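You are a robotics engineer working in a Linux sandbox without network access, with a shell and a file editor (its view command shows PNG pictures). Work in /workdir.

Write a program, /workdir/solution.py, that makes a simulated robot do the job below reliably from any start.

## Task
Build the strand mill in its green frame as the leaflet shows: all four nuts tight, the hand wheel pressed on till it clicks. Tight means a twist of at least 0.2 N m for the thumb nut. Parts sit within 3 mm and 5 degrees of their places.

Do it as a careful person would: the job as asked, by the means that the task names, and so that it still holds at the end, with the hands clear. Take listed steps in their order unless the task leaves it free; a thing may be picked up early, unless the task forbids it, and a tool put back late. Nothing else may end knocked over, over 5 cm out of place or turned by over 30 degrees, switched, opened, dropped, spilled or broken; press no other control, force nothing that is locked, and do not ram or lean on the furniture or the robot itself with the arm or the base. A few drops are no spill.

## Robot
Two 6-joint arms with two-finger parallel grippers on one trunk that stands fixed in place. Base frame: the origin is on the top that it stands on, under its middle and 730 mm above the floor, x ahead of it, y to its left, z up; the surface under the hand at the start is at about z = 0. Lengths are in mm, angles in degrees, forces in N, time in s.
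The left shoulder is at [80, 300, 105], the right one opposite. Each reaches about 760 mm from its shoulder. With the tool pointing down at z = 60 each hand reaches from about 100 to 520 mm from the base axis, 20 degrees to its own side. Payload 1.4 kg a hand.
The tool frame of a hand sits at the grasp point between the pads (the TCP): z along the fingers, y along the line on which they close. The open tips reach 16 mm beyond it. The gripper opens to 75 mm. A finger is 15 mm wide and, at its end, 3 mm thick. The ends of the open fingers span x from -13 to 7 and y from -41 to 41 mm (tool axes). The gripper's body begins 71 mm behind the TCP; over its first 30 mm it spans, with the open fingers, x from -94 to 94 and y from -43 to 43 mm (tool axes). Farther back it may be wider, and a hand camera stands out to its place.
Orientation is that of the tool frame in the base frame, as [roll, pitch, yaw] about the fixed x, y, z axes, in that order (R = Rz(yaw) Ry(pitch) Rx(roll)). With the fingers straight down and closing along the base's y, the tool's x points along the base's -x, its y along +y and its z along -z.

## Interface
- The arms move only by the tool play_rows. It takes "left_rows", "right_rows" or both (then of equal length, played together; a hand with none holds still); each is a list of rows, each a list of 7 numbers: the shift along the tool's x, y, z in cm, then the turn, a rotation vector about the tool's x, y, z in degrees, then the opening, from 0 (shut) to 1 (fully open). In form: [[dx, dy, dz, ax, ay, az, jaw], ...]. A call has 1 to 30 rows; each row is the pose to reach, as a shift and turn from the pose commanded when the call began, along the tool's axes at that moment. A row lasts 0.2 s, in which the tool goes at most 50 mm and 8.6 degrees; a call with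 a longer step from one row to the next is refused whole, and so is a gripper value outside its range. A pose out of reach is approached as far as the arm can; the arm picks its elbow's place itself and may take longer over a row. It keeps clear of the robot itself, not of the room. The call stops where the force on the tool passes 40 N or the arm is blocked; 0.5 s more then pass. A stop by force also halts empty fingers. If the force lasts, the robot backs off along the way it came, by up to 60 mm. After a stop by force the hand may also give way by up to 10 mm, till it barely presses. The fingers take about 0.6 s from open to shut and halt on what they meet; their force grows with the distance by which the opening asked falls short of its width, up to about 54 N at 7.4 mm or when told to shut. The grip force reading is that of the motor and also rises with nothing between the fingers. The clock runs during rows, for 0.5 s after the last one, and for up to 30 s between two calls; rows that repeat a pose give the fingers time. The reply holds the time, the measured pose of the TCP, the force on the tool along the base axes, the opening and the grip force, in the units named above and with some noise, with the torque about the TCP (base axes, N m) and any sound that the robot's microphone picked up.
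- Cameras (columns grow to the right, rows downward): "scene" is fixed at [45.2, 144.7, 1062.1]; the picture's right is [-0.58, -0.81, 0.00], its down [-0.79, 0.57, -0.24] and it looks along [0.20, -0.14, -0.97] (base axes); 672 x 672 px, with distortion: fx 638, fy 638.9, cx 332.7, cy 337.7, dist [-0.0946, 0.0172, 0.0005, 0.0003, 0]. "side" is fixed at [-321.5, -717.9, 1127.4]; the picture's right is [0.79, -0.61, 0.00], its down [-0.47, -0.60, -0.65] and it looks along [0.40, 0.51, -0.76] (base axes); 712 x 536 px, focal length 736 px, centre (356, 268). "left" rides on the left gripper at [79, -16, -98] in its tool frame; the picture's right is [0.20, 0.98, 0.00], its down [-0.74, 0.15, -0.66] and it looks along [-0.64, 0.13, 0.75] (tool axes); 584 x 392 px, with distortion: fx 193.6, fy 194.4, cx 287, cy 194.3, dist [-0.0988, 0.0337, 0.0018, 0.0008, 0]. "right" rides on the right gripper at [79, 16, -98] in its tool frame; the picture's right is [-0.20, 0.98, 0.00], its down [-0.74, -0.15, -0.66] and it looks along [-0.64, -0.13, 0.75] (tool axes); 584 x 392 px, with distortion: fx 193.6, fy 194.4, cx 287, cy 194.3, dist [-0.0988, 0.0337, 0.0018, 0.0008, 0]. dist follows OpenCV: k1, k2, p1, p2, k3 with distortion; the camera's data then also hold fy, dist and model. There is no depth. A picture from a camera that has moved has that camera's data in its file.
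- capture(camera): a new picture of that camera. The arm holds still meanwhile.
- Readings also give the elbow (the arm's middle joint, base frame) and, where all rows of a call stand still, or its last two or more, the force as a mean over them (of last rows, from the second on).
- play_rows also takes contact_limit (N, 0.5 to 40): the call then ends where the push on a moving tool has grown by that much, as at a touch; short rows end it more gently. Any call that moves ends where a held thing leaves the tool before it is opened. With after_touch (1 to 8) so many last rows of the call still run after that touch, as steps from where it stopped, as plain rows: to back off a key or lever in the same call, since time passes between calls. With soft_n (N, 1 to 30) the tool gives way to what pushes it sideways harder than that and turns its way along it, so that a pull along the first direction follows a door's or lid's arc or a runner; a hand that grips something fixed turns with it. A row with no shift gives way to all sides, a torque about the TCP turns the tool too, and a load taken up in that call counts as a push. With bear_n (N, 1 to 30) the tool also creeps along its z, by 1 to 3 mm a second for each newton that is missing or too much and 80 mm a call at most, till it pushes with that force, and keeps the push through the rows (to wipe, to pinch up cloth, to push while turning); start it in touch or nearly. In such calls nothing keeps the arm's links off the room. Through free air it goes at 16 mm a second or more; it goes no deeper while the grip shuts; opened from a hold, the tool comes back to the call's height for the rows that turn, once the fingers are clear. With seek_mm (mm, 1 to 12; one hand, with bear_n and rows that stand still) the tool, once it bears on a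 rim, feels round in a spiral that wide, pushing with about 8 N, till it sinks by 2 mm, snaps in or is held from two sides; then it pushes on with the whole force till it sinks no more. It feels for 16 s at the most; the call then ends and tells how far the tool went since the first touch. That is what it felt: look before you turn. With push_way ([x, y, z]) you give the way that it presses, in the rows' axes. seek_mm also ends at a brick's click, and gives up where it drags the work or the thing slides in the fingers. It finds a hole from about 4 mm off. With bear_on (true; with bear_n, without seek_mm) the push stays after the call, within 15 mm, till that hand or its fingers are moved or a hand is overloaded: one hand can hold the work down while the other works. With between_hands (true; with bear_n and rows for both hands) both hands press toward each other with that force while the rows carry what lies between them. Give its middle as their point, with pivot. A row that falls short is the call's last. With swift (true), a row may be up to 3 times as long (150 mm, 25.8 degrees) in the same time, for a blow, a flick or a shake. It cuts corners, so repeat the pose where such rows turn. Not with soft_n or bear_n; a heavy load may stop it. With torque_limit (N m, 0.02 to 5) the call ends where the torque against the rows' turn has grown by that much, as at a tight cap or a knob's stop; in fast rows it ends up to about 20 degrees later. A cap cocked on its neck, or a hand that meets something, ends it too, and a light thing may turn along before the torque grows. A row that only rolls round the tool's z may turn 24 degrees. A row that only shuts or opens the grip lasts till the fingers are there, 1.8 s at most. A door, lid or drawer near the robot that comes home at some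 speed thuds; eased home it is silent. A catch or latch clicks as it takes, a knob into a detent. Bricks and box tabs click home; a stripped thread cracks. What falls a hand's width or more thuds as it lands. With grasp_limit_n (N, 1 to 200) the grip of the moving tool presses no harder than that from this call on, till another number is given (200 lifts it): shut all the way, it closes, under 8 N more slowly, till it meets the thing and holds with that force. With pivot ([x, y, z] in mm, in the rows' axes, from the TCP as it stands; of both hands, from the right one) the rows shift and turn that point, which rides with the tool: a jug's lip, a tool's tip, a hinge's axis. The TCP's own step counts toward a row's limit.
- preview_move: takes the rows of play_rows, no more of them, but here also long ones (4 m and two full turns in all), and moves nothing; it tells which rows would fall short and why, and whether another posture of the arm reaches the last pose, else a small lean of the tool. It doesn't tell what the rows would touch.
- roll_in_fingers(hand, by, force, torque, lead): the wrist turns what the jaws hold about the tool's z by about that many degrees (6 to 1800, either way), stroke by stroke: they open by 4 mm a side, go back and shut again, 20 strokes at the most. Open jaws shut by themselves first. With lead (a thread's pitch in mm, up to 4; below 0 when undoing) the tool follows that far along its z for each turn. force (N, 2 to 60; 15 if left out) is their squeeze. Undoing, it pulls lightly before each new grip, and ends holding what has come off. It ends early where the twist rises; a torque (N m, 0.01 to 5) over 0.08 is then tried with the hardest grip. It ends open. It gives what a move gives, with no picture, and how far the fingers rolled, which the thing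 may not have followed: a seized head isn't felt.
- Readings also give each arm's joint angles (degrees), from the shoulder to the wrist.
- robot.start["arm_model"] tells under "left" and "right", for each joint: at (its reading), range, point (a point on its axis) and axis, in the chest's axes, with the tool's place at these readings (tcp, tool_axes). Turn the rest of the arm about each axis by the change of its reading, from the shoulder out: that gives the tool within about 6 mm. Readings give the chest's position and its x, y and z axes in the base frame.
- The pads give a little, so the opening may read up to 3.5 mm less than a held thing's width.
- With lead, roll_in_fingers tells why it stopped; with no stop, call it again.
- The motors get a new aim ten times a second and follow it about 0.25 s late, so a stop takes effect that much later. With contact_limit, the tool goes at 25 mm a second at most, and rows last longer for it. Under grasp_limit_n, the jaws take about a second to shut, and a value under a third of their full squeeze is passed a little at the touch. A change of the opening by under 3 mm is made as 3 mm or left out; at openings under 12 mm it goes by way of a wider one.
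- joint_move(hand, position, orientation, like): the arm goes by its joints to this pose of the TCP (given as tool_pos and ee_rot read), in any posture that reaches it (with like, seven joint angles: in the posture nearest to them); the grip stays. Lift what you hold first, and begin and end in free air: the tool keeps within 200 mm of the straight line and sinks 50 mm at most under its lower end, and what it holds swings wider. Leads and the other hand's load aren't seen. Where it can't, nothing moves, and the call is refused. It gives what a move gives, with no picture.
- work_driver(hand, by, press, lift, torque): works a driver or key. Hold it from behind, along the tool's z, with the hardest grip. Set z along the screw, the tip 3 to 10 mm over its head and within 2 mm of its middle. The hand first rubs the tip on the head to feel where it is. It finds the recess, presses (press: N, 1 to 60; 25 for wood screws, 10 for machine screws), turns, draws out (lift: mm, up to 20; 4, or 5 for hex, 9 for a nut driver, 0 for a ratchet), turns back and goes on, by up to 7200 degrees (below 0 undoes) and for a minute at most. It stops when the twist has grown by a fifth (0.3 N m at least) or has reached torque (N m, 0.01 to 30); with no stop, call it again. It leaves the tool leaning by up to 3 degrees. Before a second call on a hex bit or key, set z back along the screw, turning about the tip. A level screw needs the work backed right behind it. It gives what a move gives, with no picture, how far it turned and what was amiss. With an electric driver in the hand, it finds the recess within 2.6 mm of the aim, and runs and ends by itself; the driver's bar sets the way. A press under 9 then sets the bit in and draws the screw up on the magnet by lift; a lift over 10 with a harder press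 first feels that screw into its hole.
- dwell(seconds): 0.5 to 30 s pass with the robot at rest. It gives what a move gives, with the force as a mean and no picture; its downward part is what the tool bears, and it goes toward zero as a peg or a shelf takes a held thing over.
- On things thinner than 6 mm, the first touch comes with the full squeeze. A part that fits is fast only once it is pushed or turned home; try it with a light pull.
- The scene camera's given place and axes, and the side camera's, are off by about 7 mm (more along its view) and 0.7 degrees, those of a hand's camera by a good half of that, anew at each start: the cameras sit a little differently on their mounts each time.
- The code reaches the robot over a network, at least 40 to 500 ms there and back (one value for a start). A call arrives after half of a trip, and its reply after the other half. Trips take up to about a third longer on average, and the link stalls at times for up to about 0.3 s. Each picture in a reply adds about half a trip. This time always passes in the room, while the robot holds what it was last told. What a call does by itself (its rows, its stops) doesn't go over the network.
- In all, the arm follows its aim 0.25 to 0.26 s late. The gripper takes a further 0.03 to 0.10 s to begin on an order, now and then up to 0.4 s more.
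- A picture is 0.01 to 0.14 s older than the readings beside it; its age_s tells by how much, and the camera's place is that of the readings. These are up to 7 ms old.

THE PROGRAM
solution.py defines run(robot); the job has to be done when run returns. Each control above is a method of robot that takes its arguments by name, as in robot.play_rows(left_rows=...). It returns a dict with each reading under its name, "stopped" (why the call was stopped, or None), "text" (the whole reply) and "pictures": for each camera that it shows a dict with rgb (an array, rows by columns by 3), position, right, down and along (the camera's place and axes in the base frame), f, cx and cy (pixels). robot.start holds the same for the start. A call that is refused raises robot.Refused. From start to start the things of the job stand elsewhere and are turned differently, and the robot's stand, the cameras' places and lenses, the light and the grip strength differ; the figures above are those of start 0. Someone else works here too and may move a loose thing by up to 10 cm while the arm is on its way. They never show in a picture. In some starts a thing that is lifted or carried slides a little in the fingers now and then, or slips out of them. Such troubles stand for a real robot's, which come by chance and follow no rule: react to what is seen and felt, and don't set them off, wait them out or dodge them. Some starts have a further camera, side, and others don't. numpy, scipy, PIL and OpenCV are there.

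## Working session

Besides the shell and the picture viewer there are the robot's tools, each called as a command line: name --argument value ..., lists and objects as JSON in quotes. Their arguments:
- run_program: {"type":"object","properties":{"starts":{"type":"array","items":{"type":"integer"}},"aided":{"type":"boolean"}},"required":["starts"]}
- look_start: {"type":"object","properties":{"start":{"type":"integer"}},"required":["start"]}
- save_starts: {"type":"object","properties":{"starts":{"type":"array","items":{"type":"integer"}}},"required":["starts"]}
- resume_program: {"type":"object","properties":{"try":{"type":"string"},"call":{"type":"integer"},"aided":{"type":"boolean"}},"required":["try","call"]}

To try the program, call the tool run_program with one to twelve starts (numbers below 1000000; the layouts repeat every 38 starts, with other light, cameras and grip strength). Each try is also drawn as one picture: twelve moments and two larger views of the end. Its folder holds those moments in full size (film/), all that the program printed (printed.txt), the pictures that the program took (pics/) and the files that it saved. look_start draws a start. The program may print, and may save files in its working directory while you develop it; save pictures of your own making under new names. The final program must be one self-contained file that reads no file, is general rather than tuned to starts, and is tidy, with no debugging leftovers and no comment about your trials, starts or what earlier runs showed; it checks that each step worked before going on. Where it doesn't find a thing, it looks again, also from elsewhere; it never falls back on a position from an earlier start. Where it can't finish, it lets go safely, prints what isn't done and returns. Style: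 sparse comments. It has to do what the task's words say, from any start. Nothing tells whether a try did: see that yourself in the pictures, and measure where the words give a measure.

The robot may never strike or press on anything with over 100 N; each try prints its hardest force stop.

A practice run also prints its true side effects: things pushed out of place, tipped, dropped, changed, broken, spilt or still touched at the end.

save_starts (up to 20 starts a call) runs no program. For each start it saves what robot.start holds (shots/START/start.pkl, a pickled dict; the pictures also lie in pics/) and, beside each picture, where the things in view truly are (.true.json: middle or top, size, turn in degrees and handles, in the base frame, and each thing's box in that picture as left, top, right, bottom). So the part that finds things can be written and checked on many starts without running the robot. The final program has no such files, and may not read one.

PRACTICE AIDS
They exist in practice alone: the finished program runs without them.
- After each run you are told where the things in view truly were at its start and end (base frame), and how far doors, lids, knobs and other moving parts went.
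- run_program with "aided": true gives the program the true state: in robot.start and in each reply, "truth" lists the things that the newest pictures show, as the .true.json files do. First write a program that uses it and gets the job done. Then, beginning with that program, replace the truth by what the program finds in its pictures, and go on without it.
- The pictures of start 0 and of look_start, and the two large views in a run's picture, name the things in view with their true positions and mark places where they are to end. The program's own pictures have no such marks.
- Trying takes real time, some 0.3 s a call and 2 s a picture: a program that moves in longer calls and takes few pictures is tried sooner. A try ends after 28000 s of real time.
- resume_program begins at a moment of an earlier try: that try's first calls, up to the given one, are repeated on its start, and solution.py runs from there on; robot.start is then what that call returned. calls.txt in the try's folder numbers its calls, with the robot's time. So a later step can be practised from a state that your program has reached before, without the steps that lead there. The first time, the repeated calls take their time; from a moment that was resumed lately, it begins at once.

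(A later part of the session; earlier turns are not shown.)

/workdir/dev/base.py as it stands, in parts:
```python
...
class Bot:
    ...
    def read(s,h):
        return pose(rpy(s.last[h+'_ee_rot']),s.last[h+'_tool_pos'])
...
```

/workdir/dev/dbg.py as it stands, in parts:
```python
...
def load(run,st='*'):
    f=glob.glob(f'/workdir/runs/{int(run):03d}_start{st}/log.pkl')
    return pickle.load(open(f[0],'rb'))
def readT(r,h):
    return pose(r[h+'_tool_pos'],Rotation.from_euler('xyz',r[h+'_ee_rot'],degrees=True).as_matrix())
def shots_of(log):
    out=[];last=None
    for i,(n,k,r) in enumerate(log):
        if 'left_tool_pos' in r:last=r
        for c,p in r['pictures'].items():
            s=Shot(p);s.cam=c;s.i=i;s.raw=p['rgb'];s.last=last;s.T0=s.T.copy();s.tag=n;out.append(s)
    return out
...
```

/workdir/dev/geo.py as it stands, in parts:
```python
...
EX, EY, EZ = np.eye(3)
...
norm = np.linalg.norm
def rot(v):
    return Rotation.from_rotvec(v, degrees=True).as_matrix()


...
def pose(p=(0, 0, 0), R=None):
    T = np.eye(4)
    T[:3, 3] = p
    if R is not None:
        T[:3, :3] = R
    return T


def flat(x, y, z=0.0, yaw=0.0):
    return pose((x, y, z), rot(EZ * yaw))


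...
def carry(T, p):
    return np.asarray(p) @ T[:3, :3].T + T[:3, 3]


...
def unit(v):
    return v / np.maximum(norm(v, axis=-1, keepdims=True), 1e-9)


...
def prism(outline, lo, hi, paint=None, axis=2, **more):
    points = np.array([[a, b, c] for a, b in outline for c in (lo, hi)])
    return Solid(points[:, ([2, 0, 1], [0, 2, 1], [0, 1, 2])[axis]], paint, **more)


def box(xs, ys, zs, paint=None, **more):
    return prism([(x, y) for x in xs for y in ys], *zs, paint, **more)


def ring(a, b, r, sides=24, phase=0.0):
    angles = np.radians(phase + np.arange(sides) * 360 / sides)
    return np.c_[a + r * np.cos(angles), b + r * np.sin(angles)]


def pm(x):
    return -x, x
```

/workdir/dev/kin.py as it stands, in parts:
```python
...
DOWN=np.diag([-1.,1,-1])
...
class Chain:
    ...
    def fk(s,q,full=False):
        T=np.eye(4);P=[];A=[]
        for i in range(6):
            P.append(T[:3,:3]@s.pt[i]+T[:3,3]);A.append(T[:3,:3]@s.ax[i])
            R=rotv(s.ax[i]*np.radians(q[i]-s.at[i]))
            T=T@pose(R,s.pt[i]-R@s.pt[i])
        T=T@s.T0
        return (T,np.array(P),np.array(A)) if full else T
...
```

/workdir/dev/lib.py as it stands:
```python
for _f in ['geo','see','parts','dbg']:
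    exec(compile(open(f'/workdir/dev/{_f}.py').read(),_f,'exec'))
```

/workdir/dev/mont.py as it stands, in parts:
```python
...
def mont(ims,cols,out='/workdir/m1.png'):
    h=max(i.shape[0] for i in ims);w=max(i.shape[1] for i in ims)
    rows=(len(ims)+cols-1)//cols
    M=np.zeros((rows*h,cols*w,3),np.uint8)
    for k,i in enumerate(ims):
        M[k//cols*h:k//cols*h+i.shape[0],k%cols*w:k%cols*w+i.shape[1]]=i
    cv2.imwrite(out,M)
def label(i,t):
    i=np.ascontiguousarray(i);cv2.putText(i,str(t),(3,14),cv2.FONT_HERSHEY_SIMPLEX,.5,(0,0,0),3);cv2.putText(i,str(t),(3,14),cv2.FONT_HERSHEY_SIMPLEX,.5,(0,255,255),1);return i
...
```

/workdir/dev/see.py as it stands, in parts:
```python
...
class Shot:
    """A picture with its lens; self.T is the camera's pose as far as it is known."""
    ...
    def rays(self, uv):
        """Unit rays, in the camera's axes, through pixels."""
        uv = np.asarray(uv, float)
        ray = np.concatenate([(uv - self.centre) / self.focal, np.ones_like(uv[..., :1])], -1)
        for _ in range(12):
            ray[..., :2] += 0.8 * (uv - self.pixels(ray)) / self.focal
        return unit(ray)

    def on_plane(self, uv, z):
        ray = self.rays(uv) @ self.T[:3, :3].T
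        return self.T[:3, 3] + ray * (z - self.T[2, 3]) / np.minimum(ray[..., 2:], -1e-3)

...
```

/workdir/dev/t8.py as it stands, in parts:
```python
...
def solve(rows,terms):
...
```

View /workdir/m1.png

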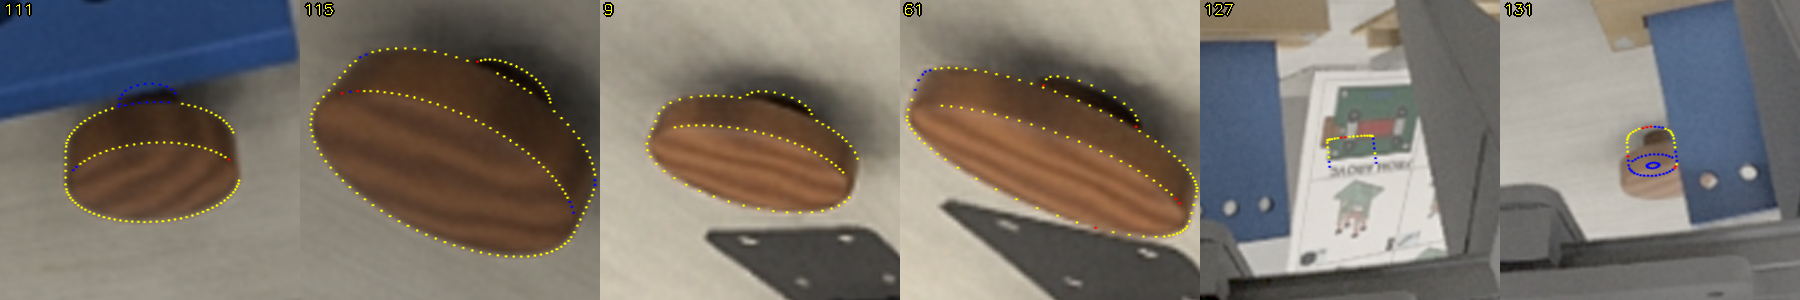

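```bash
cd /workdir/dev; cat > v1.py <<'E'
from lib import *
st=pickle.load(open('../shots/0/start.pkl','rb'))
print(st.keys())
m=st['arm_model']['left']
for k,v in m.items(): print(k,v)
import kin
for h in('left','right'):
    c=kin.Chain(st['arm_model'][h],np.array([0,0,105.]))
    T,P,A=c.fk([0,0,90,90,90,0],True);print(T);print(np.c_[P,A*100])
log=load(6,1)
for n,k,r in log[3:5]: print(n,r['text'] if 'text' in r else '', list(r.keys()))
L={}
for n in list(range(39))+[54]:
    try: st=pickle.load(open(f'../shots/{n}/start.pkl','rb'))
    except: continue
    if n in (0,1,5,54): print(n,st['chest position'],st['arm_model']['left']['point'][0],st['arm_model']['right']['point'][0])
E
python3 v1.py
```

```text
dict_keys(['stopped', 'text', 'time_s', 'left_tool_pos', 'left_ee_rot', 'left_ft_force', 'left_wrist_torque', 'left_finger_gap', 'left_finger_force', 'left_joint angles', 'left_elbow', 'right_tool_pos', 'right_ee_rot', 'right_ft_force', 'right_wrist_torque', 'right_finger_gap', 'right_finger_force', 'right_joint angles', 'right_elbow', 'chest position', 'chest axes', 'pictures', 'arm_model'])
at [0.23, 24.7, 0.0, 74.24, 80.77, 89.76, 0.53]
range [[-148.0, 173.0], [-88.0, 118.0], [0.0, 0.0], [2.0, 175.0], [-88.0, 88.0], [2.0, 178.0], [-118.0, 118.0]]
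point [[60.0, 300.0, -40.9], [80.0, 299.9, 0.0], [80.0, 299.9, 0.0], [190.3, 299.5, 239.9], [441.7, 298.4, 261.0], [481.6, 298.3, 187.2], [442.2, 298.3, 151.8]]
axis [[0.0, 0.0, -1.0], [0.004, 1.0, 0.0], [0.0, 0.0, 0.0], [0.004, 1.0, 0.0], [0.004, 1.0, 0.0], [1.0, -0.004, 0.005], [-0.005, 0.0042, 1.0]]
slides [False, False, False, False, False, False, False]
tcp [398.9, 297.5, 20.5]
tool_axes [[-1.0, -0.0053, -0.005], [-0.0052, 1.0, -0.0042], [0.005, -0.0042, -1.0]]
[[ -1.    -0.    -0.   281.02]
 [ -0.     1.     0.   299.96]
 [  0.     0.    -1.   188.67]
 [  0.     0.     0.     1.  ]]
[[  60.    300.     64.1     0.      0.   -100.  ]
 [  80.    299.98  105.     -0.    100.      0.  ]
 [  79.96  300.02  369.04   -0.    100.     -0.  ]
 [ 325.03  299.93  428.95   -0.    100.      0.  ]
 [ 364.56  299.99  354.95  100.      0.     -0.01]
 [ 324.98  299.98  319.75    0.     -0.    100.  ]]
[[  -1.      0.     -0.    280.92]
 [   0.      1.      0.   -300.  ]
 [   0.      0.     -1.    188.73]
 [   0.      0.      0.      1.  ]]
[[  60.   -300.     64.1     0.      0.    100.  ]
 [  80.   -299.99  105.      0.01  100.      0.  ]
 [  79.99 -299.96  369.07    0.01  100.      0.  ]
 [ 325.   -299.96  429.02    0.01  100.      0.  ]
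 [ 364.54 -300.03  355.02 -100.      0.01    0.01]
 [ 324.96 -300.04  319.72   -0.02    0.01 -100.  ]]
capture: taken ['stopped', 'text', 'taken', 'truth', 'pictures']
play_rows: time_s: 9.1
left_tool_pos: [332.0, 47.1, 197.4]
left_ee_rot: [178.2, 27.7, 85.8]
left_ft_force: [-2.1, 1.9, -3.7]
left_mean force: [-2.87, 1.4, -1.85]
left_wrist_torque: [0.02, -0.05, 0.02]
left_finger_gap: 74.9
left_finger_force: 0.1
left_joint angles: [38.5, 13.2, 0.0, 73.7, 75.1, 68.6, -51.8]
left_elbow: [123.2, 250.0, 361.8]
right_tool_pos: [280.1, -381.1, 199.2]
right_ee_rot: [-179.8, 20.2, 159.8]
right_ft_force: [0.5, 0.1, 0.3]
right_mean force: [0.84, -0.21, 0.73]
right_wrist_torque: [-0.01, -0.06, -0.05]
right_finger_gap: 74.9
right_finger_force: 0.1
right_joint angles: [-20.1, -14.5, 0.0, 99.9, 74.4, 90.2, 0.1]
right_elbow: [17.0, -284.0, 360.9]
left joints allow a turn about the tool's z of: [60.0, -180.0]
chest position: [-0.2, 0.1, 104.9]
chest axes: [[1.0, 0.0, 0.0], [0.0, 1.0, 0.0], [0.0, 0.0, 1.0]] ['stopped', 'text', 'time_s', 'left_tool_pos', 'left_ee_rot', 'left_ft_force', 'left_mean force', 'left_wrist_torque', 'left_finger_gap', 'left_finger_force', 'left_joint angles', 'left_elbow', 'right_tool_pos', 'right_ee_rot', 'right_ft_force', 'right_mean force', 'right_wrist_torque', 'right_finger_gap', 'right_finger_force', 'right_joint angles', 'right_elbow', "left joints allow a turn about the tool's z of", 'chest position', 'chest axes', 'truth', 'pictures']
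0 [0.0, -0.1, 104.9] [60.0, 300.0, -40.9] [60.0, -300.0, -40.9]
1 [-0.2, 0.1, 104.9] [60.0, 300.0, -40.9] [60.0, -300.0, -40.9]
5 [-0.1, -0.1, 105.0] [60.0, 300.0, -40.9] [60.0, -300.0, -40.9]
54 [0.0, -0.0, 104.9] [60.0, 300.0, -40.9] [60.0, -300.0, -40.9]
```

```bash
cd /workdir/dev; cat > v1.py <<'E'
from lib import *
S=set()
for n in list(range(39))+[54]:
    try: st=pickle.load(open(f'../shots/{n}/start.pkl','rb'))
    except: continue
    S.add((tuple(np.round(st['chest position'],-1)+0),tuple(st['arm_model']['left']['point'][0]),tuple(st['arm_model']['right']['point'][0]),str(st['chest axes']),str(st['arm_model']['left']['range'])))
    th={}
    for c in('scene','side','left','right'):
        try:
            for t in json.load(open(f'../shots/{n}/pics/000_{c}.true.json'))['things']: th[(t['name'],tuple(t['centre']))]=t
        except: pass
    g=lambda k:[t for t in th.values() if k in t['name']]
    f=lambda k:' '.join('%d,%d'%tuple(t['centre'][:2]) for t in g(k))
    print(n,len(th),'st',f('steel'),'gd',f('guide'),'bar',f('clamp'),'wh',f('wheel'),'| nut',f('nut'),'| dn',' '.join('%d,%d'%tuple(t['centre'][:2]) for t in g('brass') if t['tilt']>90))
print(S)
E
python3 v1.py
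```

```text
0 16 st 253,234 gd 335,-410 bar 365,-246 365,-304 wh 228,-381 | nut 493,-278 406,-181 241,37 132,-243 | dn 382,41 285,135
1 16 st 253,334 gd 335,-310 bar 365,-146 365,-204 wh 102,-119 | nut 189,-294 423,-9 244,-107 278,-304 | dn 341,169 425,214
2 16 st 253,234 gd 335,-410 bar 365,-246 365,-304 wh 417,-420 | nut 143,-104 348,77 281,-356 218,-92 | dn 395,69 266,72
3 16 st 557,411 gd 159,-103 bar 296,-8 255,-49 wh 87,121 | nut 190,360 303,338 205,-216 254,172 | dn 457,274 571,242
4 16 st 253,434 gd 335,-210 bar 365,-46 365,-104 wh 477,-243 | nut 224,245 207,-237 47,-150 462,-172 | dn 341,252 432,296
5 16 st 253,384 gd 335,-260 bar 365,-96 365,-154 wh 248,-71 | nut 451,-208 298,-348 259,-227 185,92 | dn 410,230 263,269
6 16 st 253,434 gd 335,-210 bar 365,-46 365,-104 wh 105,-84 | nut 199,241 461,9 427,138 215,41 | dn 283,307 398,242
7 16 st 253,384 gd 335,-260 bar 365,-96 365,-154 wh 153,-171 | nut 121,-99 492,-231 317,-327 136,-49 | dn 429,100 237,184
8 16 st 253,334 gd 335,-310 bar 365,-146 365,-204 wh 404,-81 | nut 212,-5 146,-157 272,-111 475,-214 | dn 427,162 302,142
9 16 st 253,434 gd 335,-210 bar 365,-46 365,-104 wh 240,-110 | nut 318,238 219,171 434,190 103,-63 | dn 293,294 361,288
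10 16 st 253,234 gd 335,-410 bar 365,-246 365,-304 wh 214,-47 | nut 183,-284 468,-313 423,4 439,-227 | dn 285,19 386,73
11 16 st 253,234 gd 335,-410 bar 365,-246 365,-304 wh 103,-484 | nut 425,-56 259,31 446,-109 152,-47 | dn 289,90 370,158
12 16 st 253,334 gd 335,-310 bar 365,-146 365,-204 wh 400,-407 | nut 176,-238 236,-346 115,-48 424,-66 | dn 400,168 351,211
13 16 st 253,284 gd 335,-360 bar 365,-196 365,-254 wh 483,-392 | nut 169,-57 420,-80 201,-299 439,-279 | dn 244,148 450,34
14 16 st 253,434 gd 335,-210 bar 365,-46 365,-104 wh 136,-170 | nut 209,110 444,103 217,5 444,32 | dn 352,229 363,277
15 16 st 203,484 gd 285,-160 bar 315,4 315,-54 wh 187,-6 | nut 339,-110 18,-170 390,-41 380,209 | dn 304,315 227,372
17 16 st 253,334 gd 335,-310 bar 365,-146 365,-204 wh 418,-79 | nut 76,-163 181,-18 483,-296 384,-354 | dn 350,119 423,172
18 16 st 253,334 gd 335,-310 bar 365,-146 365,-204 wh 265,-131 | nut 406,-277 234,-203 284,-446 217,132 | dn 392,155 355,206
19 16 st 203,434 gd 285,-210 bar 315,-46 315,-104 wh 34,-140 | nut 271,233 229,-1 403,-161 175,35 | dn 378,240 277,333
20 16 st 253,234 gd 335,-410 bar 365,-246 365,-304 wh 203,-415 | nut 220,-288 500,-395 451,-154 206,-174 | dn 327,52 329,139
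21 16 st 203,484 gd 285,-160 bar 315,4 315,-54 wh 214,-66 | nut 173,25 378,-190 85,18 114,-41 | dn 389,306 271,273
22 16 st 253,434 gd 335,-210 bar 365,-46 365,-104 wh 492,-209 | nut 425,16 23,-158 155,-21 205,79 | dn 330,241 360,299
23 16 st 253,434 gd 335,-210 bar 365,-46 365,-104 wh 142,-202 | nut 231,-62 450,85 197,96 87,-49 | dn 250,209 361,257
24 16 st 253,334 gd 335,-310 bar 365,-146 365,-204 wh 144,-144 | nut 450,-19 237,-157 228,-339 332,-432 | dn 296,152 257,226
25 16 st 253,434 gd 335,-210 bar 365,-46 365,-104 wh 423,-305 | nut 409,143 458,-182 121,126 119,-216 | dn 382,243 269,298
26 16 st 253,334 gd 335,-310 bar 365,-146 365,-204 wh 427,-293 | nut 225,1 216,-166 139,-29 425,-29 | dn 396,122 467,203
27 16 st 557,411 gd 159,-103 bar 296,-8 255,-49 wh 119,59 | nut 277,192 244,257 66,-139 309,293 | dn 420,294 508,276
28 16 st 253,334 gd 335,-310 bar 365,-146 365,-204 wh 394,-275 | nut 217,-104 286,149 209,84 33,-114 | dn 354,133 295,201
29 16 st 253,334 gd 335,-310 bar 365,-146 365,-204 wh 219,-421 | nut 503,-290 159,-109 479,-396 458,-83 | dn 291,164 451,117
30 16 st 203,384 gd 285,-260 bar 315,-96 315,-154 wh 14,-106 | nut 381,118 195,-219 147,99 401,-216 | dn 383,171 214,188
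31 16 st 253,334 gd 335,-310 bar 365,-146 365,-204 wh 88,-67 | nut 266,143 365,142 434,-323 269,-219 | dn 425,38 392,210
32 16 st 253,234 gd 335,-410 bar 365,-246 365,-304 wh 167,-237 | nut 205,106 111,-110 397,-477 441,-43 | dn 347,74 335,115
33 16 st 253,434 gd 335,-210 bar 365,-46 365,-104 wh 59,-101 | nut 158,148 201,223 236,-148 448,39 | dn 425,257 309,282
34 16 st 253,384 gd 335,-260 bar 365,-96 365,-154 wh 226,-51 | nut 202,29 397,-251 185,-328 283,-391 | dn 291,249 437,264
35 16 st 253,234 gd 335,-410 bar 365,-246 365,-304 wh 176,-438 | nut 248,-221 183,-172 440,-156 364,-520 | dn 283,87 331,105
36 16 st 253,334 gd 335,-310 bar 365,-146 365,-204 wh 68,-138 | nut 198,-65 73,66 205,150 466,-220 | dn 314,135 425,102
37 16 st 253,334 gd 335,-310 bar 365,-146 365,-204 wh 247,-276 | nut 203,-20 254,-160 176,-388 401,-313 | dn 372,180 229,156
38 16 st 253,234 gd 335,-410 bar 365,-246 365,-304 wh 228,-381 | nut 493,-278 406,-181 241,37 132,-243 | dn 382,41 285,135
54 16 st 557,411 gd 159,-103 bar 296,-8 255,-49 wh 36,-125 | nut 352,253 112,193 326,302 218,-126 | dn 506,184 556,229
{((np.float64(0.0), np.float64(0.0), np.float64(110.0)), (60.0, 300.0, -40.9), (60.0, -300.0, -40.9), '[[1.0, 0.0, 0.0], [0.0, 1.0, 0.0], [0.0, 0.0, 1.0]]', '[[-148.0, 173.0], [-88.0, 118.0], [0.0, 0.0], [2.0, 175.0], [-88.0, 88.0], [2.0, 178.0], [-118.0, 118.0]]'), ((np.float64(0.0), np.float64(0.0), np.float64(100.0)), (60.0, 300.0, -40.9), (60.0, -300.0, -40.9), '[[1.0, 0.0, 0.0], [0.0, 1.0, 0.0], [0.0, 0.0, 1.0]]', '[[-148.0, 173.0], [-88.0, 118.0], [0.0, 0.0], [2.0, 175.0], [-88.0, 88.0], [2.0, 178.0], [-118.0, 118.0]]')}
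```

```bash
cd /workdir/dev; timeout 300 python3 t8.py 2>&1 | grep -A1 "gain'\]" | cut -c1-330 | grep off; cat > v1.py <<'E'
from lib import *
log=load(6,1)
p=[r for n,k,r in log if r['pictures']][3]['pictures']
for c in p: print({k:v for k,v in p[c].items() if k!='rgb'})
D=shots_of(load(7))
print([(s.i,s.cam) for s in D])
E
python3 v1.py; grep -n "leaflet" -r ../runs/006_start1/printed.txt | head -3
```

```text
    off[-0.28 -0.14  1.01  0.96  0.9   1.07] mount[-0.28  2.2  -0.69 -0.15 -0.37 -0.52] base[ 6.52 -9.68 -4.17 -0.05 -1.11 -0.41] sag[ 0.    0.1  -0.06  0.24  0.12 -0.02] lash[-0.09 -0.01 -0.01 -0.01 -0.09  0.01] gain[ 0.18 -0.84 -0.26 -0.22 -0.41  0.03]
    off[ 0.27  4.46 -4.23 -0.59  1.16 -1.3 ] mount[ 4.04 -5.23 -2.72 -0.11 -0.19 -0.61] base[-0.13 -6.25 -4.42  0.24 -1.1  -0.04] sag[ 0.   -0.6   0.81 -0.23 -0.65 -0.01] lash[-0.09 -0.01  0.   -0.01 -0.06 -0.02] gain[ 0.06  4.98 -0.34 -0.26 -1.01  0.  ]
    off[ 0.19  0.39 -0.06  1.18  2.81  0.41] mount[-5.45  3.31  1.63 -0.28  0.02 -0.62] base[  5.8  -12.65  -5.32  -0.16  -1.09  -0.46] sag[ 0.    0.02  0.05  0.14 -1.97  0.01] lash[-0.08  0.01  0.01 -0.01 -0.08 -0.02] gain[ 0.13 -0.22 -0.33 -0.38 -1.32 -0.05]
    off[ 0.53  5.27 -6.04 -0.72  1.03 -1.93] mount[-4.62  1.03  4.77 -0.23  0.04 -0.83] base[-4.09 -6.36 -5.79  0.3  -0.84 -0.22] sag[ 0.   -0.68  0.94 -0.37  1.44  0.  ] lash[-0.06 -0.02  0.    0.   -0.08 -0.03] gain[ 0.01  5.5  -0.35 -0.22  0.1   0.03]
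    off[-0.36  0.64 -0.93 -1.38 -1.87 -1.25] mount[-1.54  0.7  -1.15  0.2  -0.19  0.01] base[-5.54 -8.47 -3.92  0.09 -0.51  0.24] sag[ 0.   -0.05  0.12  0.16  0.63  0.01] lash[-0.05  0.    0.   -0.01 -0.04 -0.02] gain[ 0.1   0.5  -0.25 -0.28 -0.08  0.02]
    off[-0.53 -0.64 -0.16  3.42 -0.11 -1.68] mount[ 2.07  0.66 -5.85 -0.26 -0.66  0.25] base[12.16 -8.64 -7.01  0.04 -0.33  0.49] sag[ 0.    0.06  0.07 -0.02 -3.69  0.02] lash[-0.06 -0.03 -0.   -0.   -0.09 -0.02] gain[-0.14 -0.43 -0.3  -0.36 -2.14 -0.05]
{'position': array([129.2, 181.9, 249.1]), 'right': array([0.94, 0.31, 0.15]), 'down': array([ 0.  , -0.43,  0.9 ]), 'along': array([ 0.35, -0.85, -0.4 ]), 'f': 193.6, 'cx': 287.0, 'cy': 194.3, 'fy': 194.4, 'dist': array([-0.1 ,  0.03,  0.  ,  0.  ,  0.  ]), 'model': 'radial', 'age_s': 0.035}
[(0, 'scene'), (0, 'right'), (0, 'left'), (0, 'side'), (53, 'right'), (55, 'right'), (57, 'right'), (60, 'right'), (61, 'left'), (63, 'right'), (64, 'left'), (66, 'right'), (67, 'left'), (69, 'right'), (70, 'left'), (72, 'right'), (73, 'left'), (75, 'right'), (76, 'left')]
```

```bash
cd /workdir/dev; cat > v1.py <<'E'
from lib import *
st=pickle.load(open('../shots/0/start.pkl','rb'))
S={c:Shot(p) for c,p in st['pictures'].items()}
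def tri(a,b):
    A=np.zeros((3,3));y=np.zeros(3)
    for s,uv in((S['scene'],a),(S['side'],b)):
        d=s.T[:3,:3]@s.rays(uv);P=np.eye(3)-np.outer(d,d);A+=P;y+=P@s.T[:3,3]
    return np.linalg.solve(A,y)
print('plate L',S['scene'].on_plane([[192,572],[212,600],[314,522],[296,495]],8))
print('plate R',S['scene'].on_plane([[484,358],[498,382],[596,313],[580,290]],8))
print('post base',S['scene'].on_plane([[396,465],[458,470],[428,434],[424,500]],40))
print('post',tri((430,452),(258,315)),tri((600,572),(103,160)))
print('leaflet',tri((303,40),(592,146)),tri((42,160),(462,46)),S['scene'].on_plane([[136,303],[348,205]],0),S['side'].on_plane([[398,160]],0))
ims=[]
for n in(0,3,5,15):
    st=pickle.load(open(f'../shots/{n}/start.pkl','rb'));s=Shot(st['pictures']['scene'])
    ims.append(label(st['pictures']['scene']['rgb'][...,::-1].copy(),n))
mont(ims[1:],3)
E
python3 v1.py
```

```text
plate L [[ 76.59 395.9    8.  ]
 [ 22.98 393.48   8.  ]
 [ 27.7  193.2    8.  ]
 [ 79.14 192.26   8.  ]]
plate R [[  77.73 -196.03    8.  ]
 [  31.63 -189.42    8.  ]
 [  24.03 -407.57    8.  ]
 [  72.48 -412.1     8.  ]]
post base [[ 23.78  36.04  40.  ]
 [-40.25 -38.75  40.  ]
 [ 32.74 -34.75  40.  ]
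 [-45.27  32.98  40.  ]]
post [ 11.12  -9.96 103.6 ] [-141.26    7.55  526.77]
leaflet [ 587.75 -191.61  298.6 ] [671.47 212.59 256.33] [[ 510.49  234.36    0.  ]
 [ 443.1  -176.71    0.  ]] [[540.59 239.     0.  ]]
```

View /workdir/m1.png

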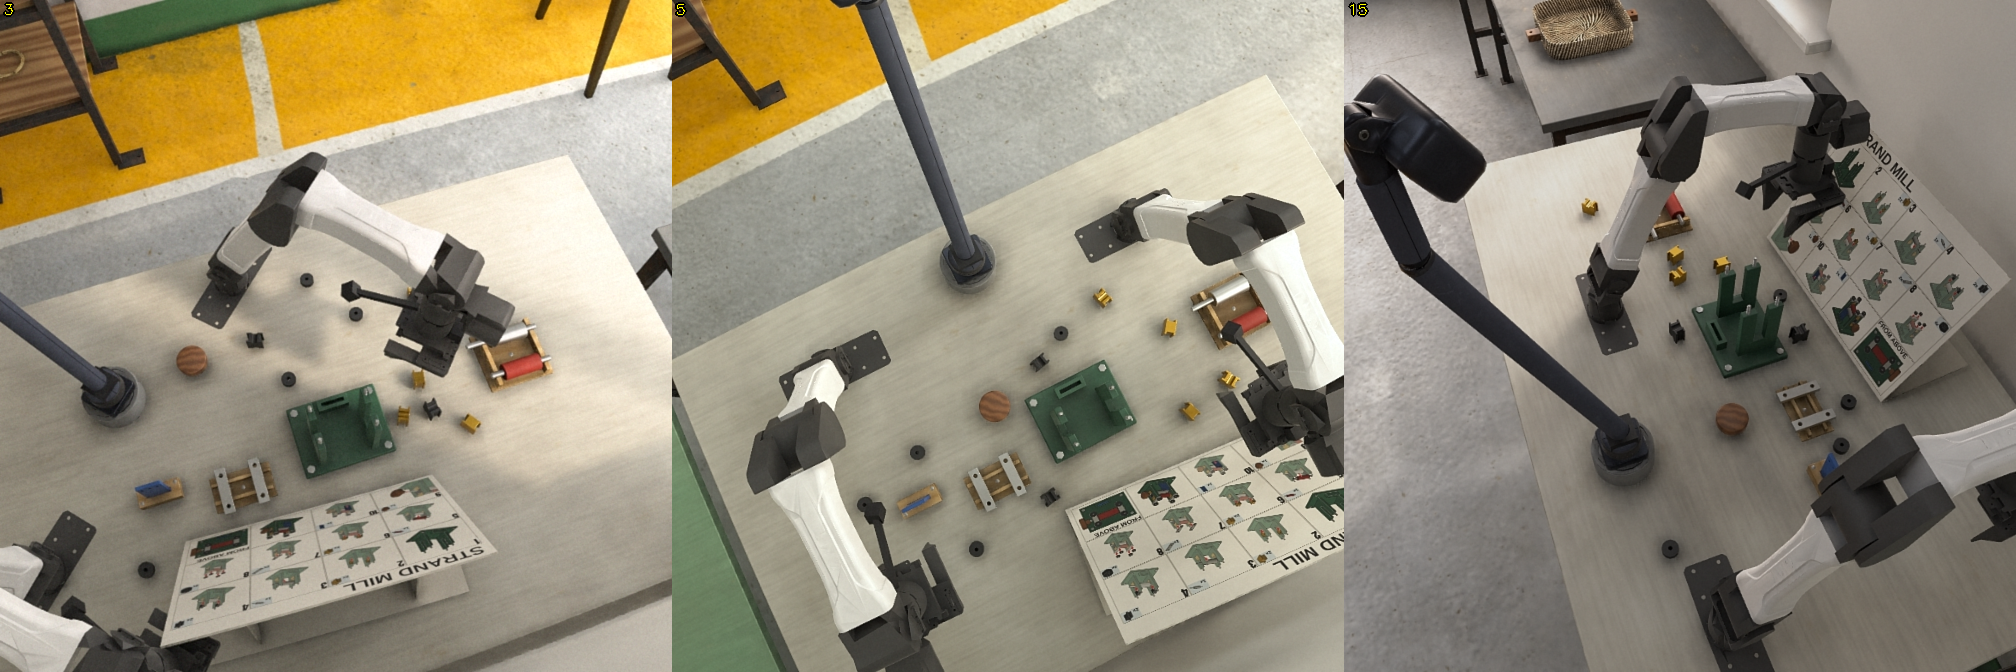

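```bash
cd /workdir/dev
cat > chain.py <<'E'

# ---------------------------------------------------------------- the arm's geometry, from the foot of its first axis

LINKS = ((0, 0, 0), (20, 0, 105), (0, 0, 264), (245.05, 0, 59.9), (0, 0, -74), (0, 0, 0))
AXES = (2, 1, 1, 1, 0, 2)
FLANGE = pose((-44, 0, -166.3), DOWN)
LOWEST = np.array([-140, -50, -88, -178, -88, -118])
HIGHEST = np.array([140, 118, 85, -2, 88, 118])
MASSES = ((1, (0, 0, 132), 1.4), (2, (122, 0, 30), 1.0), (3, (0, 0, -37), 0.45), (4, (0, 0, -20), 0.4),
          (5, (0, 0, -66), 0.7))


def chain(q):
    """Poses of the six links and the tool, for any array of joint angles."""
    q = np.radians(q)
    T, out = np.eye(4), []
    for j, (link, axis) in enumerate(zip(LINKS, AXES)):
        step = np.tile(pose(link), q.shape[:-1] + (1, 1))
        a, b = (axis + 1) % 3, (axis + 2) % 3
        step[..., a, a] = step[..., b, b] = np.cos(q[..., j])
        step[..., b, a] = np.sin(q[..., j])
        step[..., a, b] = -step[..., b, a]
        T = T @ step
        out.append(T)
    return np.stack(out + [T @ FLANGE], -3)


def joints(T):
    """Joint angles for any array of tool poses; beyond reach the elbow's angle is out of its range."""
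    wrist = T @ inv(FLANGE)
    x, y, z = (wrist[..., k, 3] for k in range(3))
    swing = np.arctan2(y, x)
    c, s = np.cos(swing)[..., None], np.sin(swing)[..., None]
    ahead, side = c * wrist[..., 0, :3] + s * wrist[..., 1, :3], c * wrist[..., 1, :3] - s * wrist[..., 0, :3]
    pitch = np.arctan2(ahead[..., 2], wrist[..., 2, 2])
    pitch = np.where(pitch > 2, pitch - 2 * np.pi, pitch)
    r = np.hypot(x, y) - LINKS[4][2] * np.sin(pitch) - LINKS[1][0]
    h = z - LINKS[4][2] * np.cos(pitch) - LINKS[1][2]
    upper, fore = LINKS[2][2], norm(LINKS[3])
    bend = np.arccos(np.clip((r * r + h * h - upper ** 2 - fore ** 2) / (2 * upper * fore), -1, 1))
    shoulder = np.arctan2(r, h) - np.arctan2(fore * np.sin(bend), upper + fore * np.cos(bend))
    elbow = bend - np.arctan2(LINKS[3][0], LINKS[3][2])
    elbow = np.where(bend > 0.15, elbow, -2)
    return np.degrees(np.stack([swing, shoulder, elbow, pitch - shoulder - elbow, -np.arcsin(np.clip(side[..., 2], -1, 1)),
                                np.arctan2(side[..., 0], side[..., 1])], -1))


def leeway(q):
    return np.minimum(q - LOWEST, HIGHEST - q).min(-1)


def gravity(q, load):
    """Torque of the arm's weight and its load on each joint, in N m."""
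    links = chain(q)
    torque = np.zeros(6)
    for link, at, mass in MASSES + ((6, (0, 0, 0), load),):
        centre = carry(links[link], at)
        for j in range(min(link + 1, 6)):
            torque[j] += np.cross(centre - links[j, :3, 3], -0.00981 * mass * EZ) @ links[j, :3, AXES[j]]
    return torque
E
sed -i "s/\['geo','see','parts','dbg'\]/['geo','see','parts','chain','dbg']/" lib.py
cat > v1.py <<'E'
from lib import *
R=[]
for st in(1,8,12):
    log=load(6,st);prev={}
    for n,k,r in log:
        for h,s in(('left',1),('right',-1)):
            if h+'_rows' in k and not r['stopped']:
                B=inv(flat(60,300*s));q=joints(B@readT(r,h));qc=joints(B@k['cmd'][h])
                assert norm(chain(q)[6]-B@readT(r,h))<1e-6
                j=np.array(r[h+'_joint angles'])[[0,1,3,4,5,6]]
                qj=np.array([-s*j[0],j[1],j[2]-90,j[3]-90,s*(j[4]-90),s*j[5]])
                if h in prev:R.append(np.r_[st*s,qc-q,q-prev[h],gravity(q,0),qj-q])
                prev[h]=q
R=np.array(R);print(len(R),'joint read - ik',R[:,19:].mean(0),R[:,19:].std(0))
for key in np.unique(R[:,0]):
    X=R[R[:,0]==key];o=[]
    for j in range(6):
        m=(np.abs(X[:,7+j])>2)&(np.abs(X[:,1+j])<2);A=np.c_[np.ones(m.sum()),np.sign(X[m,7+j]),X[m,13+j]-X[m,13+j].mean()]
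        c=np.linalg.lstsq(A,X[m,1+j],rcond=1e-6)[0];o.append('%5.2f%+5.2fd%+5.2ft(%.2f)'%(*c,np.std(X[m,1+j]-A@c)))
    print(key,*o)
E
python3 v1.py
```

```text
222 joint read - ik [-0.    0.    0.04 -0.03  0.    0.  ] [0.04 0.05 0.06 0.05 0.05 0.05]
-12.0 -0.02-0.02d+0.00t(0.13)  0.05+0.09d-0.02t(0.16)  0.00+0.02d+0.17t(0.23)  0.04+0.09d-0.44t(0.32)  0.01+0.25d+0.15t(0.18)  0.14+0.27d-0.00t(0.21)
-8.0 -0.01+0.02d+0.00t(0.20)  0.05+0.07d+0.02t(0.20) -0.13+0.10d-0.05t(0.37)  0.13+0.12d-0.54t(0.25)  0.07+0.22d-0.47t(0.20)  0.07+0.27d-0.00t(0.33)
-1.0 -0.06-0.05d+0.00t(0.18)  0.03+0.02d+0.01t(0.21) -0.06+0.02d+0.07t(0.28)  0.02+0.11d-0.39t(0.28)  0.04+0.19d-0.17t(0.17)  0.09+0.28d-0.00t(0.25)
1.0  0.02+0.03d+0.00t(0.14)  0.10+0.09d-0.00t(0.20) -0.09+0.08d-0.00t(0.33)  0.13+0.08d-0.31t(0.24) -0.05+0.20d-0.35t(0.18) -0.08+0.27d+0.00t(0.25)
8.0  0.03+0.05d+0.00t(0.20)  0.11+0.10d+0.00t(0.22) -0.16+0.15d-0.41t(0.31)  0.11+0.03d-0.30t(0.28)  0.00+0.15d-0.75t(0.17)  0.01+0.31d+0.00t(0.21)
12.0  0.08+0.04d+0.00t(0.13) -0.01+0.01d+0.05t(0.18) -0.04+0.05d-0.04t(0.24)  0.17+0.05d-0.48t(0.30) -0.08+0.10d-0.89t(0.18) -0.15+0.26d+0.00t(0.17)
```

```bash
cd /workdir/dev; cat > parts.py <<'E'

# ---------------------------------------------------------------- the kit, in the mill's axes:
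# x from the guide's pocket toward the towers, y along the rollers (the wheel is at -y), z up

TOWER_Y, STUD_X, SLOT_Z, POST_Z, STUD_Z, POCKET_X = 45.0, 26.0, 44.0, 127.0, 146.0, -58.0
SHAFT_END = -78.5


def frame_shape():
    solids = [box((-74.7, 49.7), pm(79.7), (0, 10), "green", bevel=1.5),
              box((-68, -48), pm(27), (10, 30.7), "green", bevel=1.5, cuts=[box((-61.6, -54.4), pm(20.6), (10, 30.7))])]
    for s in (-1, 1):
        ys = s * 39, s * 51
        solids.append(box(pm(37), ys, (10, SLOT_Z), "green", bevel=1.5))
        for t in (-1, 1):
            solids += [box((t * 10.3, t * 37), ys, (SLOT_Z, POST_Z), "green", bevel=1.5),
                       prism(ring(t * STUD_X, s * TOWER_Y, 2.9, 16), POST_Z, STUD_Z - 0.3, "steel"),
                       prism(ring(t * 50.5 - 12.5, s * 68, 6.7, 6), 10, 14.7, "steel")]
    return solids


def block_shape(height, paint, grooves):
    cuts = [box((s * 9.85, s * 14.5), pm(6.45), pm(height / 2)) for s in (-1, 1)]
    cuts += [prism([(x, s * (height / 2 + z)) for x, z in ring(0, 0, 5.5, 20) if z < 1e-6], *pm(9.4), axis=1)
             for s in grooves]
    return [box(pm(14.5), pm(9.4), pm(height / 2), paint, bevel=0.4, cuts=cuts)]


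def roller_shape(paint, end):
    return [prism(ring(0, 0, 15, 32), -34, 34, paint, axis=1, bevel=0.5),
            prism(ring(0, 0, 5), end, 56.5, "steel", axis=1, bevel=0.8)]


def bore(x, y, r, lo, hi, axis=2):
    return prism(ring(x, y, r, 16), lo, hi, axis=axis)


FRAME = frame_shape()
CRADLE = [box(pm(55), pm(60), (0, 6), "wood")] + [
    box(pm(52), (s * 42, s * 50), (6, 26), "wood", cuts=[box((x - 6, x + 6), (s * 42, s * 50), (20, 26)) for x in pm(32)])
    for s in (-1, 1)]
RACK = [box(pm(29), pm(52), (0, 4.6), "wood")] + [box((s * 12, s * 18), pm(50), (4.6, 14), "wood") for s in (-1, 1)]
STAND = [box(pm(16), pm(36), (0, 19.8), "wood", bevel=1)]


def turns(axis, count):
    return np.array([pose(R=rot(axis * 360 * k / count)) for k in range(count)])


def product(a, b):
    return (a[:, None] @ b).reshape(-1, 4, 4)


class Kind:
    """A sort of part: its shape, the turns that leave it the same, how it can lie and how it can be pinched."""

    def __init__(self, name, solids, same, rests, pinches, mass=0.0):
        self.name, self.solids, self.same, self.mass = name, solids, same, mass
        self.paint = solids[0].paint
        self.corners = np.vstack([s.points for s in solids])
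        self.rests = [pose(EZ * -(self.corners @ rot(v).T)[:, 2].min(), rot(v)) for v in rests]
        self.skin = skin(solids, 7)
        grasps, widths, costs = [], [], []
        for axis, width, spot, cost in pinches:
            across = unit(np.cross(axis, EX + EZ if abs(axis[1]) else EY))
            start = np.column_stack([np.cross(axis, EZ - axis * axis[2] if not axis[2] else EY), axis,
                                     EZ if not axis[2] else EY])
            for angle in np.arange(0, 360, 7.5):
                R = rot(axis * angle) @ start
                grasps.append(pose(np.array(spot) - (TIP - PAD) * R[:, 2], R))
                widths.append(width)
                costs.append(cost)
        self.grasps, self.widths, self.costs = np.array(grasps), np.array(widths), np.array(costs)
E
python3 - <<'E'
import re
s=open('/workdir/dev/parts.py').read()
s=s.replace("""            across = unit(np.cross(axis, EX + EZ if abs(axis[1]) else EY))
            start = np.column_stack([np.cross(axis, EZ - axis * axis[2] if not axis[2] else EY), axis,
                                     EZ if not axis[2] else EY])
""","""            along = EY if axis[2] else EZ
            start = np.column_stack([np.cross(axis, along), axis, along])
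""")
s=s.replace("SHAFT_END = -78.5\n","SHAFT_END = -78.5\nTIP, PAD = 16.0, 6.0\n")
s+='''

def block_pinches(height, ends):
    return [(EY, 18.8, (0, 0, s * (height / 2 - depth)), 0.0) for s in ends for depth in (4, 7)] + [
        (EY, 18.8, (0, 0, 0), 0.5), (EX, 29, (0, 0, 0), 6.0), (EZ, height, (0, 0, 0), 6.0)]


HALF_X, HALF_Y, HALF_Z = (turns(axis, 2) for axis in np.eye(3))
UPRIGHT, OVER, ON_X, ON_Y = (0, 0, 0), (0, 180, 0), (0, 90, 0), (90, 0, 0)
BRASS = Kind("brass block", block_shape(26, "brass", (1,)), HALF_Z, (UPRIGHT, OVER, ON_X, ON_Y),
             block_pinches(26, (1, -1)), 0.09)
SPACER = Kind("spacer block", block_shape(31, "black", (1, -1)), product(HALF_Z, HALF_Y), (UPRIGHT, ON_X, ON_Y),
              block_pinches(31, (1,)))
STEEL = Kind("steel roller", roller_shape("steel", SHAFT_END), turns(EY, 36), (UPRIGHT,),
             [(s * EX, 30, (0, y, 0), abs(y) / 10) for s in (1, -1) for y in (0, -10, 10)], 0.4)
RED = Kind("red roller", roller_shape("red", -56.5), product(turns(EY, 36), HALF_Z), (UPRIGHT,),
           [(EX, 30, (0, y, 0), abs(y) / 10) for y in (0, -10, 10)], 0.12)
BAR = Kind("clamp bar", [box(pm(38), pm(9), pm(4), "steel", bevel=0.5, cuts=[bore(x, 0, 3.9, -4, 4) for x in pm(STUD_X)])],
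           product(HALF_Z, HALF_Y), (UPRIGHT, ON_Y), [(EY, 18, (0, 0, 3), 0.0), (EZ, 8, (0, 0, 0), 6.0)], 0.08)
NUT = Kind("thumb nut", [prism(ring(0, 0, 13, 12, 15), -8, 8, "black", cuts=[bore(0, 0, 3.3, -8, 8)])],
           product(turns(EZ, 12), HALF_Y), (UPRIGHT, ON_Y), [(EY, 25.1, (0, 0, 2), 0.0), (EZ, 16, (0, 0, 0), 6.0)])
WHEEL = Kind("hand wheel", [prism(ring(0, 0, 27, 40), -7, 7, "brown", bevel=1),
                            prism(ring(0, 0, 9.5), -25, -7, "brown", cuts=[bore(0, 0, 5, -25, -7)])],
             turns(EZ, 36), (UPRIGHT, OVER), [(EY, 54, (0, 0, 0), 0.0)])
GUIDE = Kind("strand guide", [box(pm(3), pm(20), pm(41), "blue", bevel=0.5,
                                  cuts=[bore(y, 30, 2.25, -3, 3, axis=0) for y in (-12, 0, 12)])],
             HALF_Z, (ON_X,), [(EY, 40, (0, 0, z), 0.0) for z in (32, 20)] + [(EX, 6, (0, 0, 30), 1.0)])
'''
open('/workdir/dev/parts.py','w').write(s)
g=open('/workdir/dev/geo.py').read()
g+='''

def skin(solids, spacing):
    """Points spread over the surfaces of solids, corners and edges first."""
    out = []
    for solid in solids:
        points = [solid.points]
        for a, b, c in solid.points[ConvexHull(solid.points).simplices]:
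            n = int(2 * max(norm(b - a), norm(c - a), norm(c - b)) / spacing) + 1
            u, v = (x.ravel() / n for x in np.mgrid[:n + 1, :n + 1])
            points.append((a + np.outer(u, b - a) + np.outer(v, c - a))[u + v < 1.001])
        out.append(np.vstack(points))
    points = np.vstack(out)
    points = points[np.argsort(-norm(points - points.mean(0), axis=1), kind="stable")]
    return points[np.unique(np.floor(points / spacing), axis=0, return_index=True)[1]]
'''
open('/workdir/dev/geo.py','w').write(g)
E
python3 -c "
import pickle;print({k:round(float(v),1) for k,v in pickle.load(open('fing.pkl','rb')).items()})
from lib import *
for k in (BRASS,SPACER,STEEL,RED,BAR,NUT,WHEEL,GUIDE):print(k.name,len(k.skin),len(k.grasps),len(k.same),[r[2,3] for r in k.rests])
"
```

```text
{'k': 6.3, 'f0': 6.3, 'b0': -6.4, 'z0': 16.6, 't0': 3.4, 'f1': 8.2, 'b1': -27.0, 'z1': -3.0, 'o1': 0.8, 't1': 9.5, 'f2': 4.2, 'b2': -46.5, 'z2': -25.0, 'o2': 3.9, 't2': 15.7, 'f3': 4.7, 'b3': -75.0, 'z3': -52.0, 'o3': 2.6, 't3': 28.4}
brass block 80 336 2 [np.float64(13.0), np.float64(13.000000000000002), np.float64(14.500000000000004), np.float64(9.400000000000004)]
spacer block 112 240 4 [np.float64(15.5), np.float64(14.500000000000004), np.float64(9.400000000000004)]
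steel roller 284 288 36 [np.float64(15.0)]
red roller 272 144 72 [np.float64(15.0)]
clamp bar 96 96 4 [np.float64(4.0), np.float64(9.0)]
thumb nut 56 96 24 [np.float64(8.0), np.float64(12.557035741757892)]
hand wheel 208 48 36 [np.float64(25.0), np.float64(7.0000000000000036)]
strand guide 144 144 2 [np.float64(3.000000000000009)]
```

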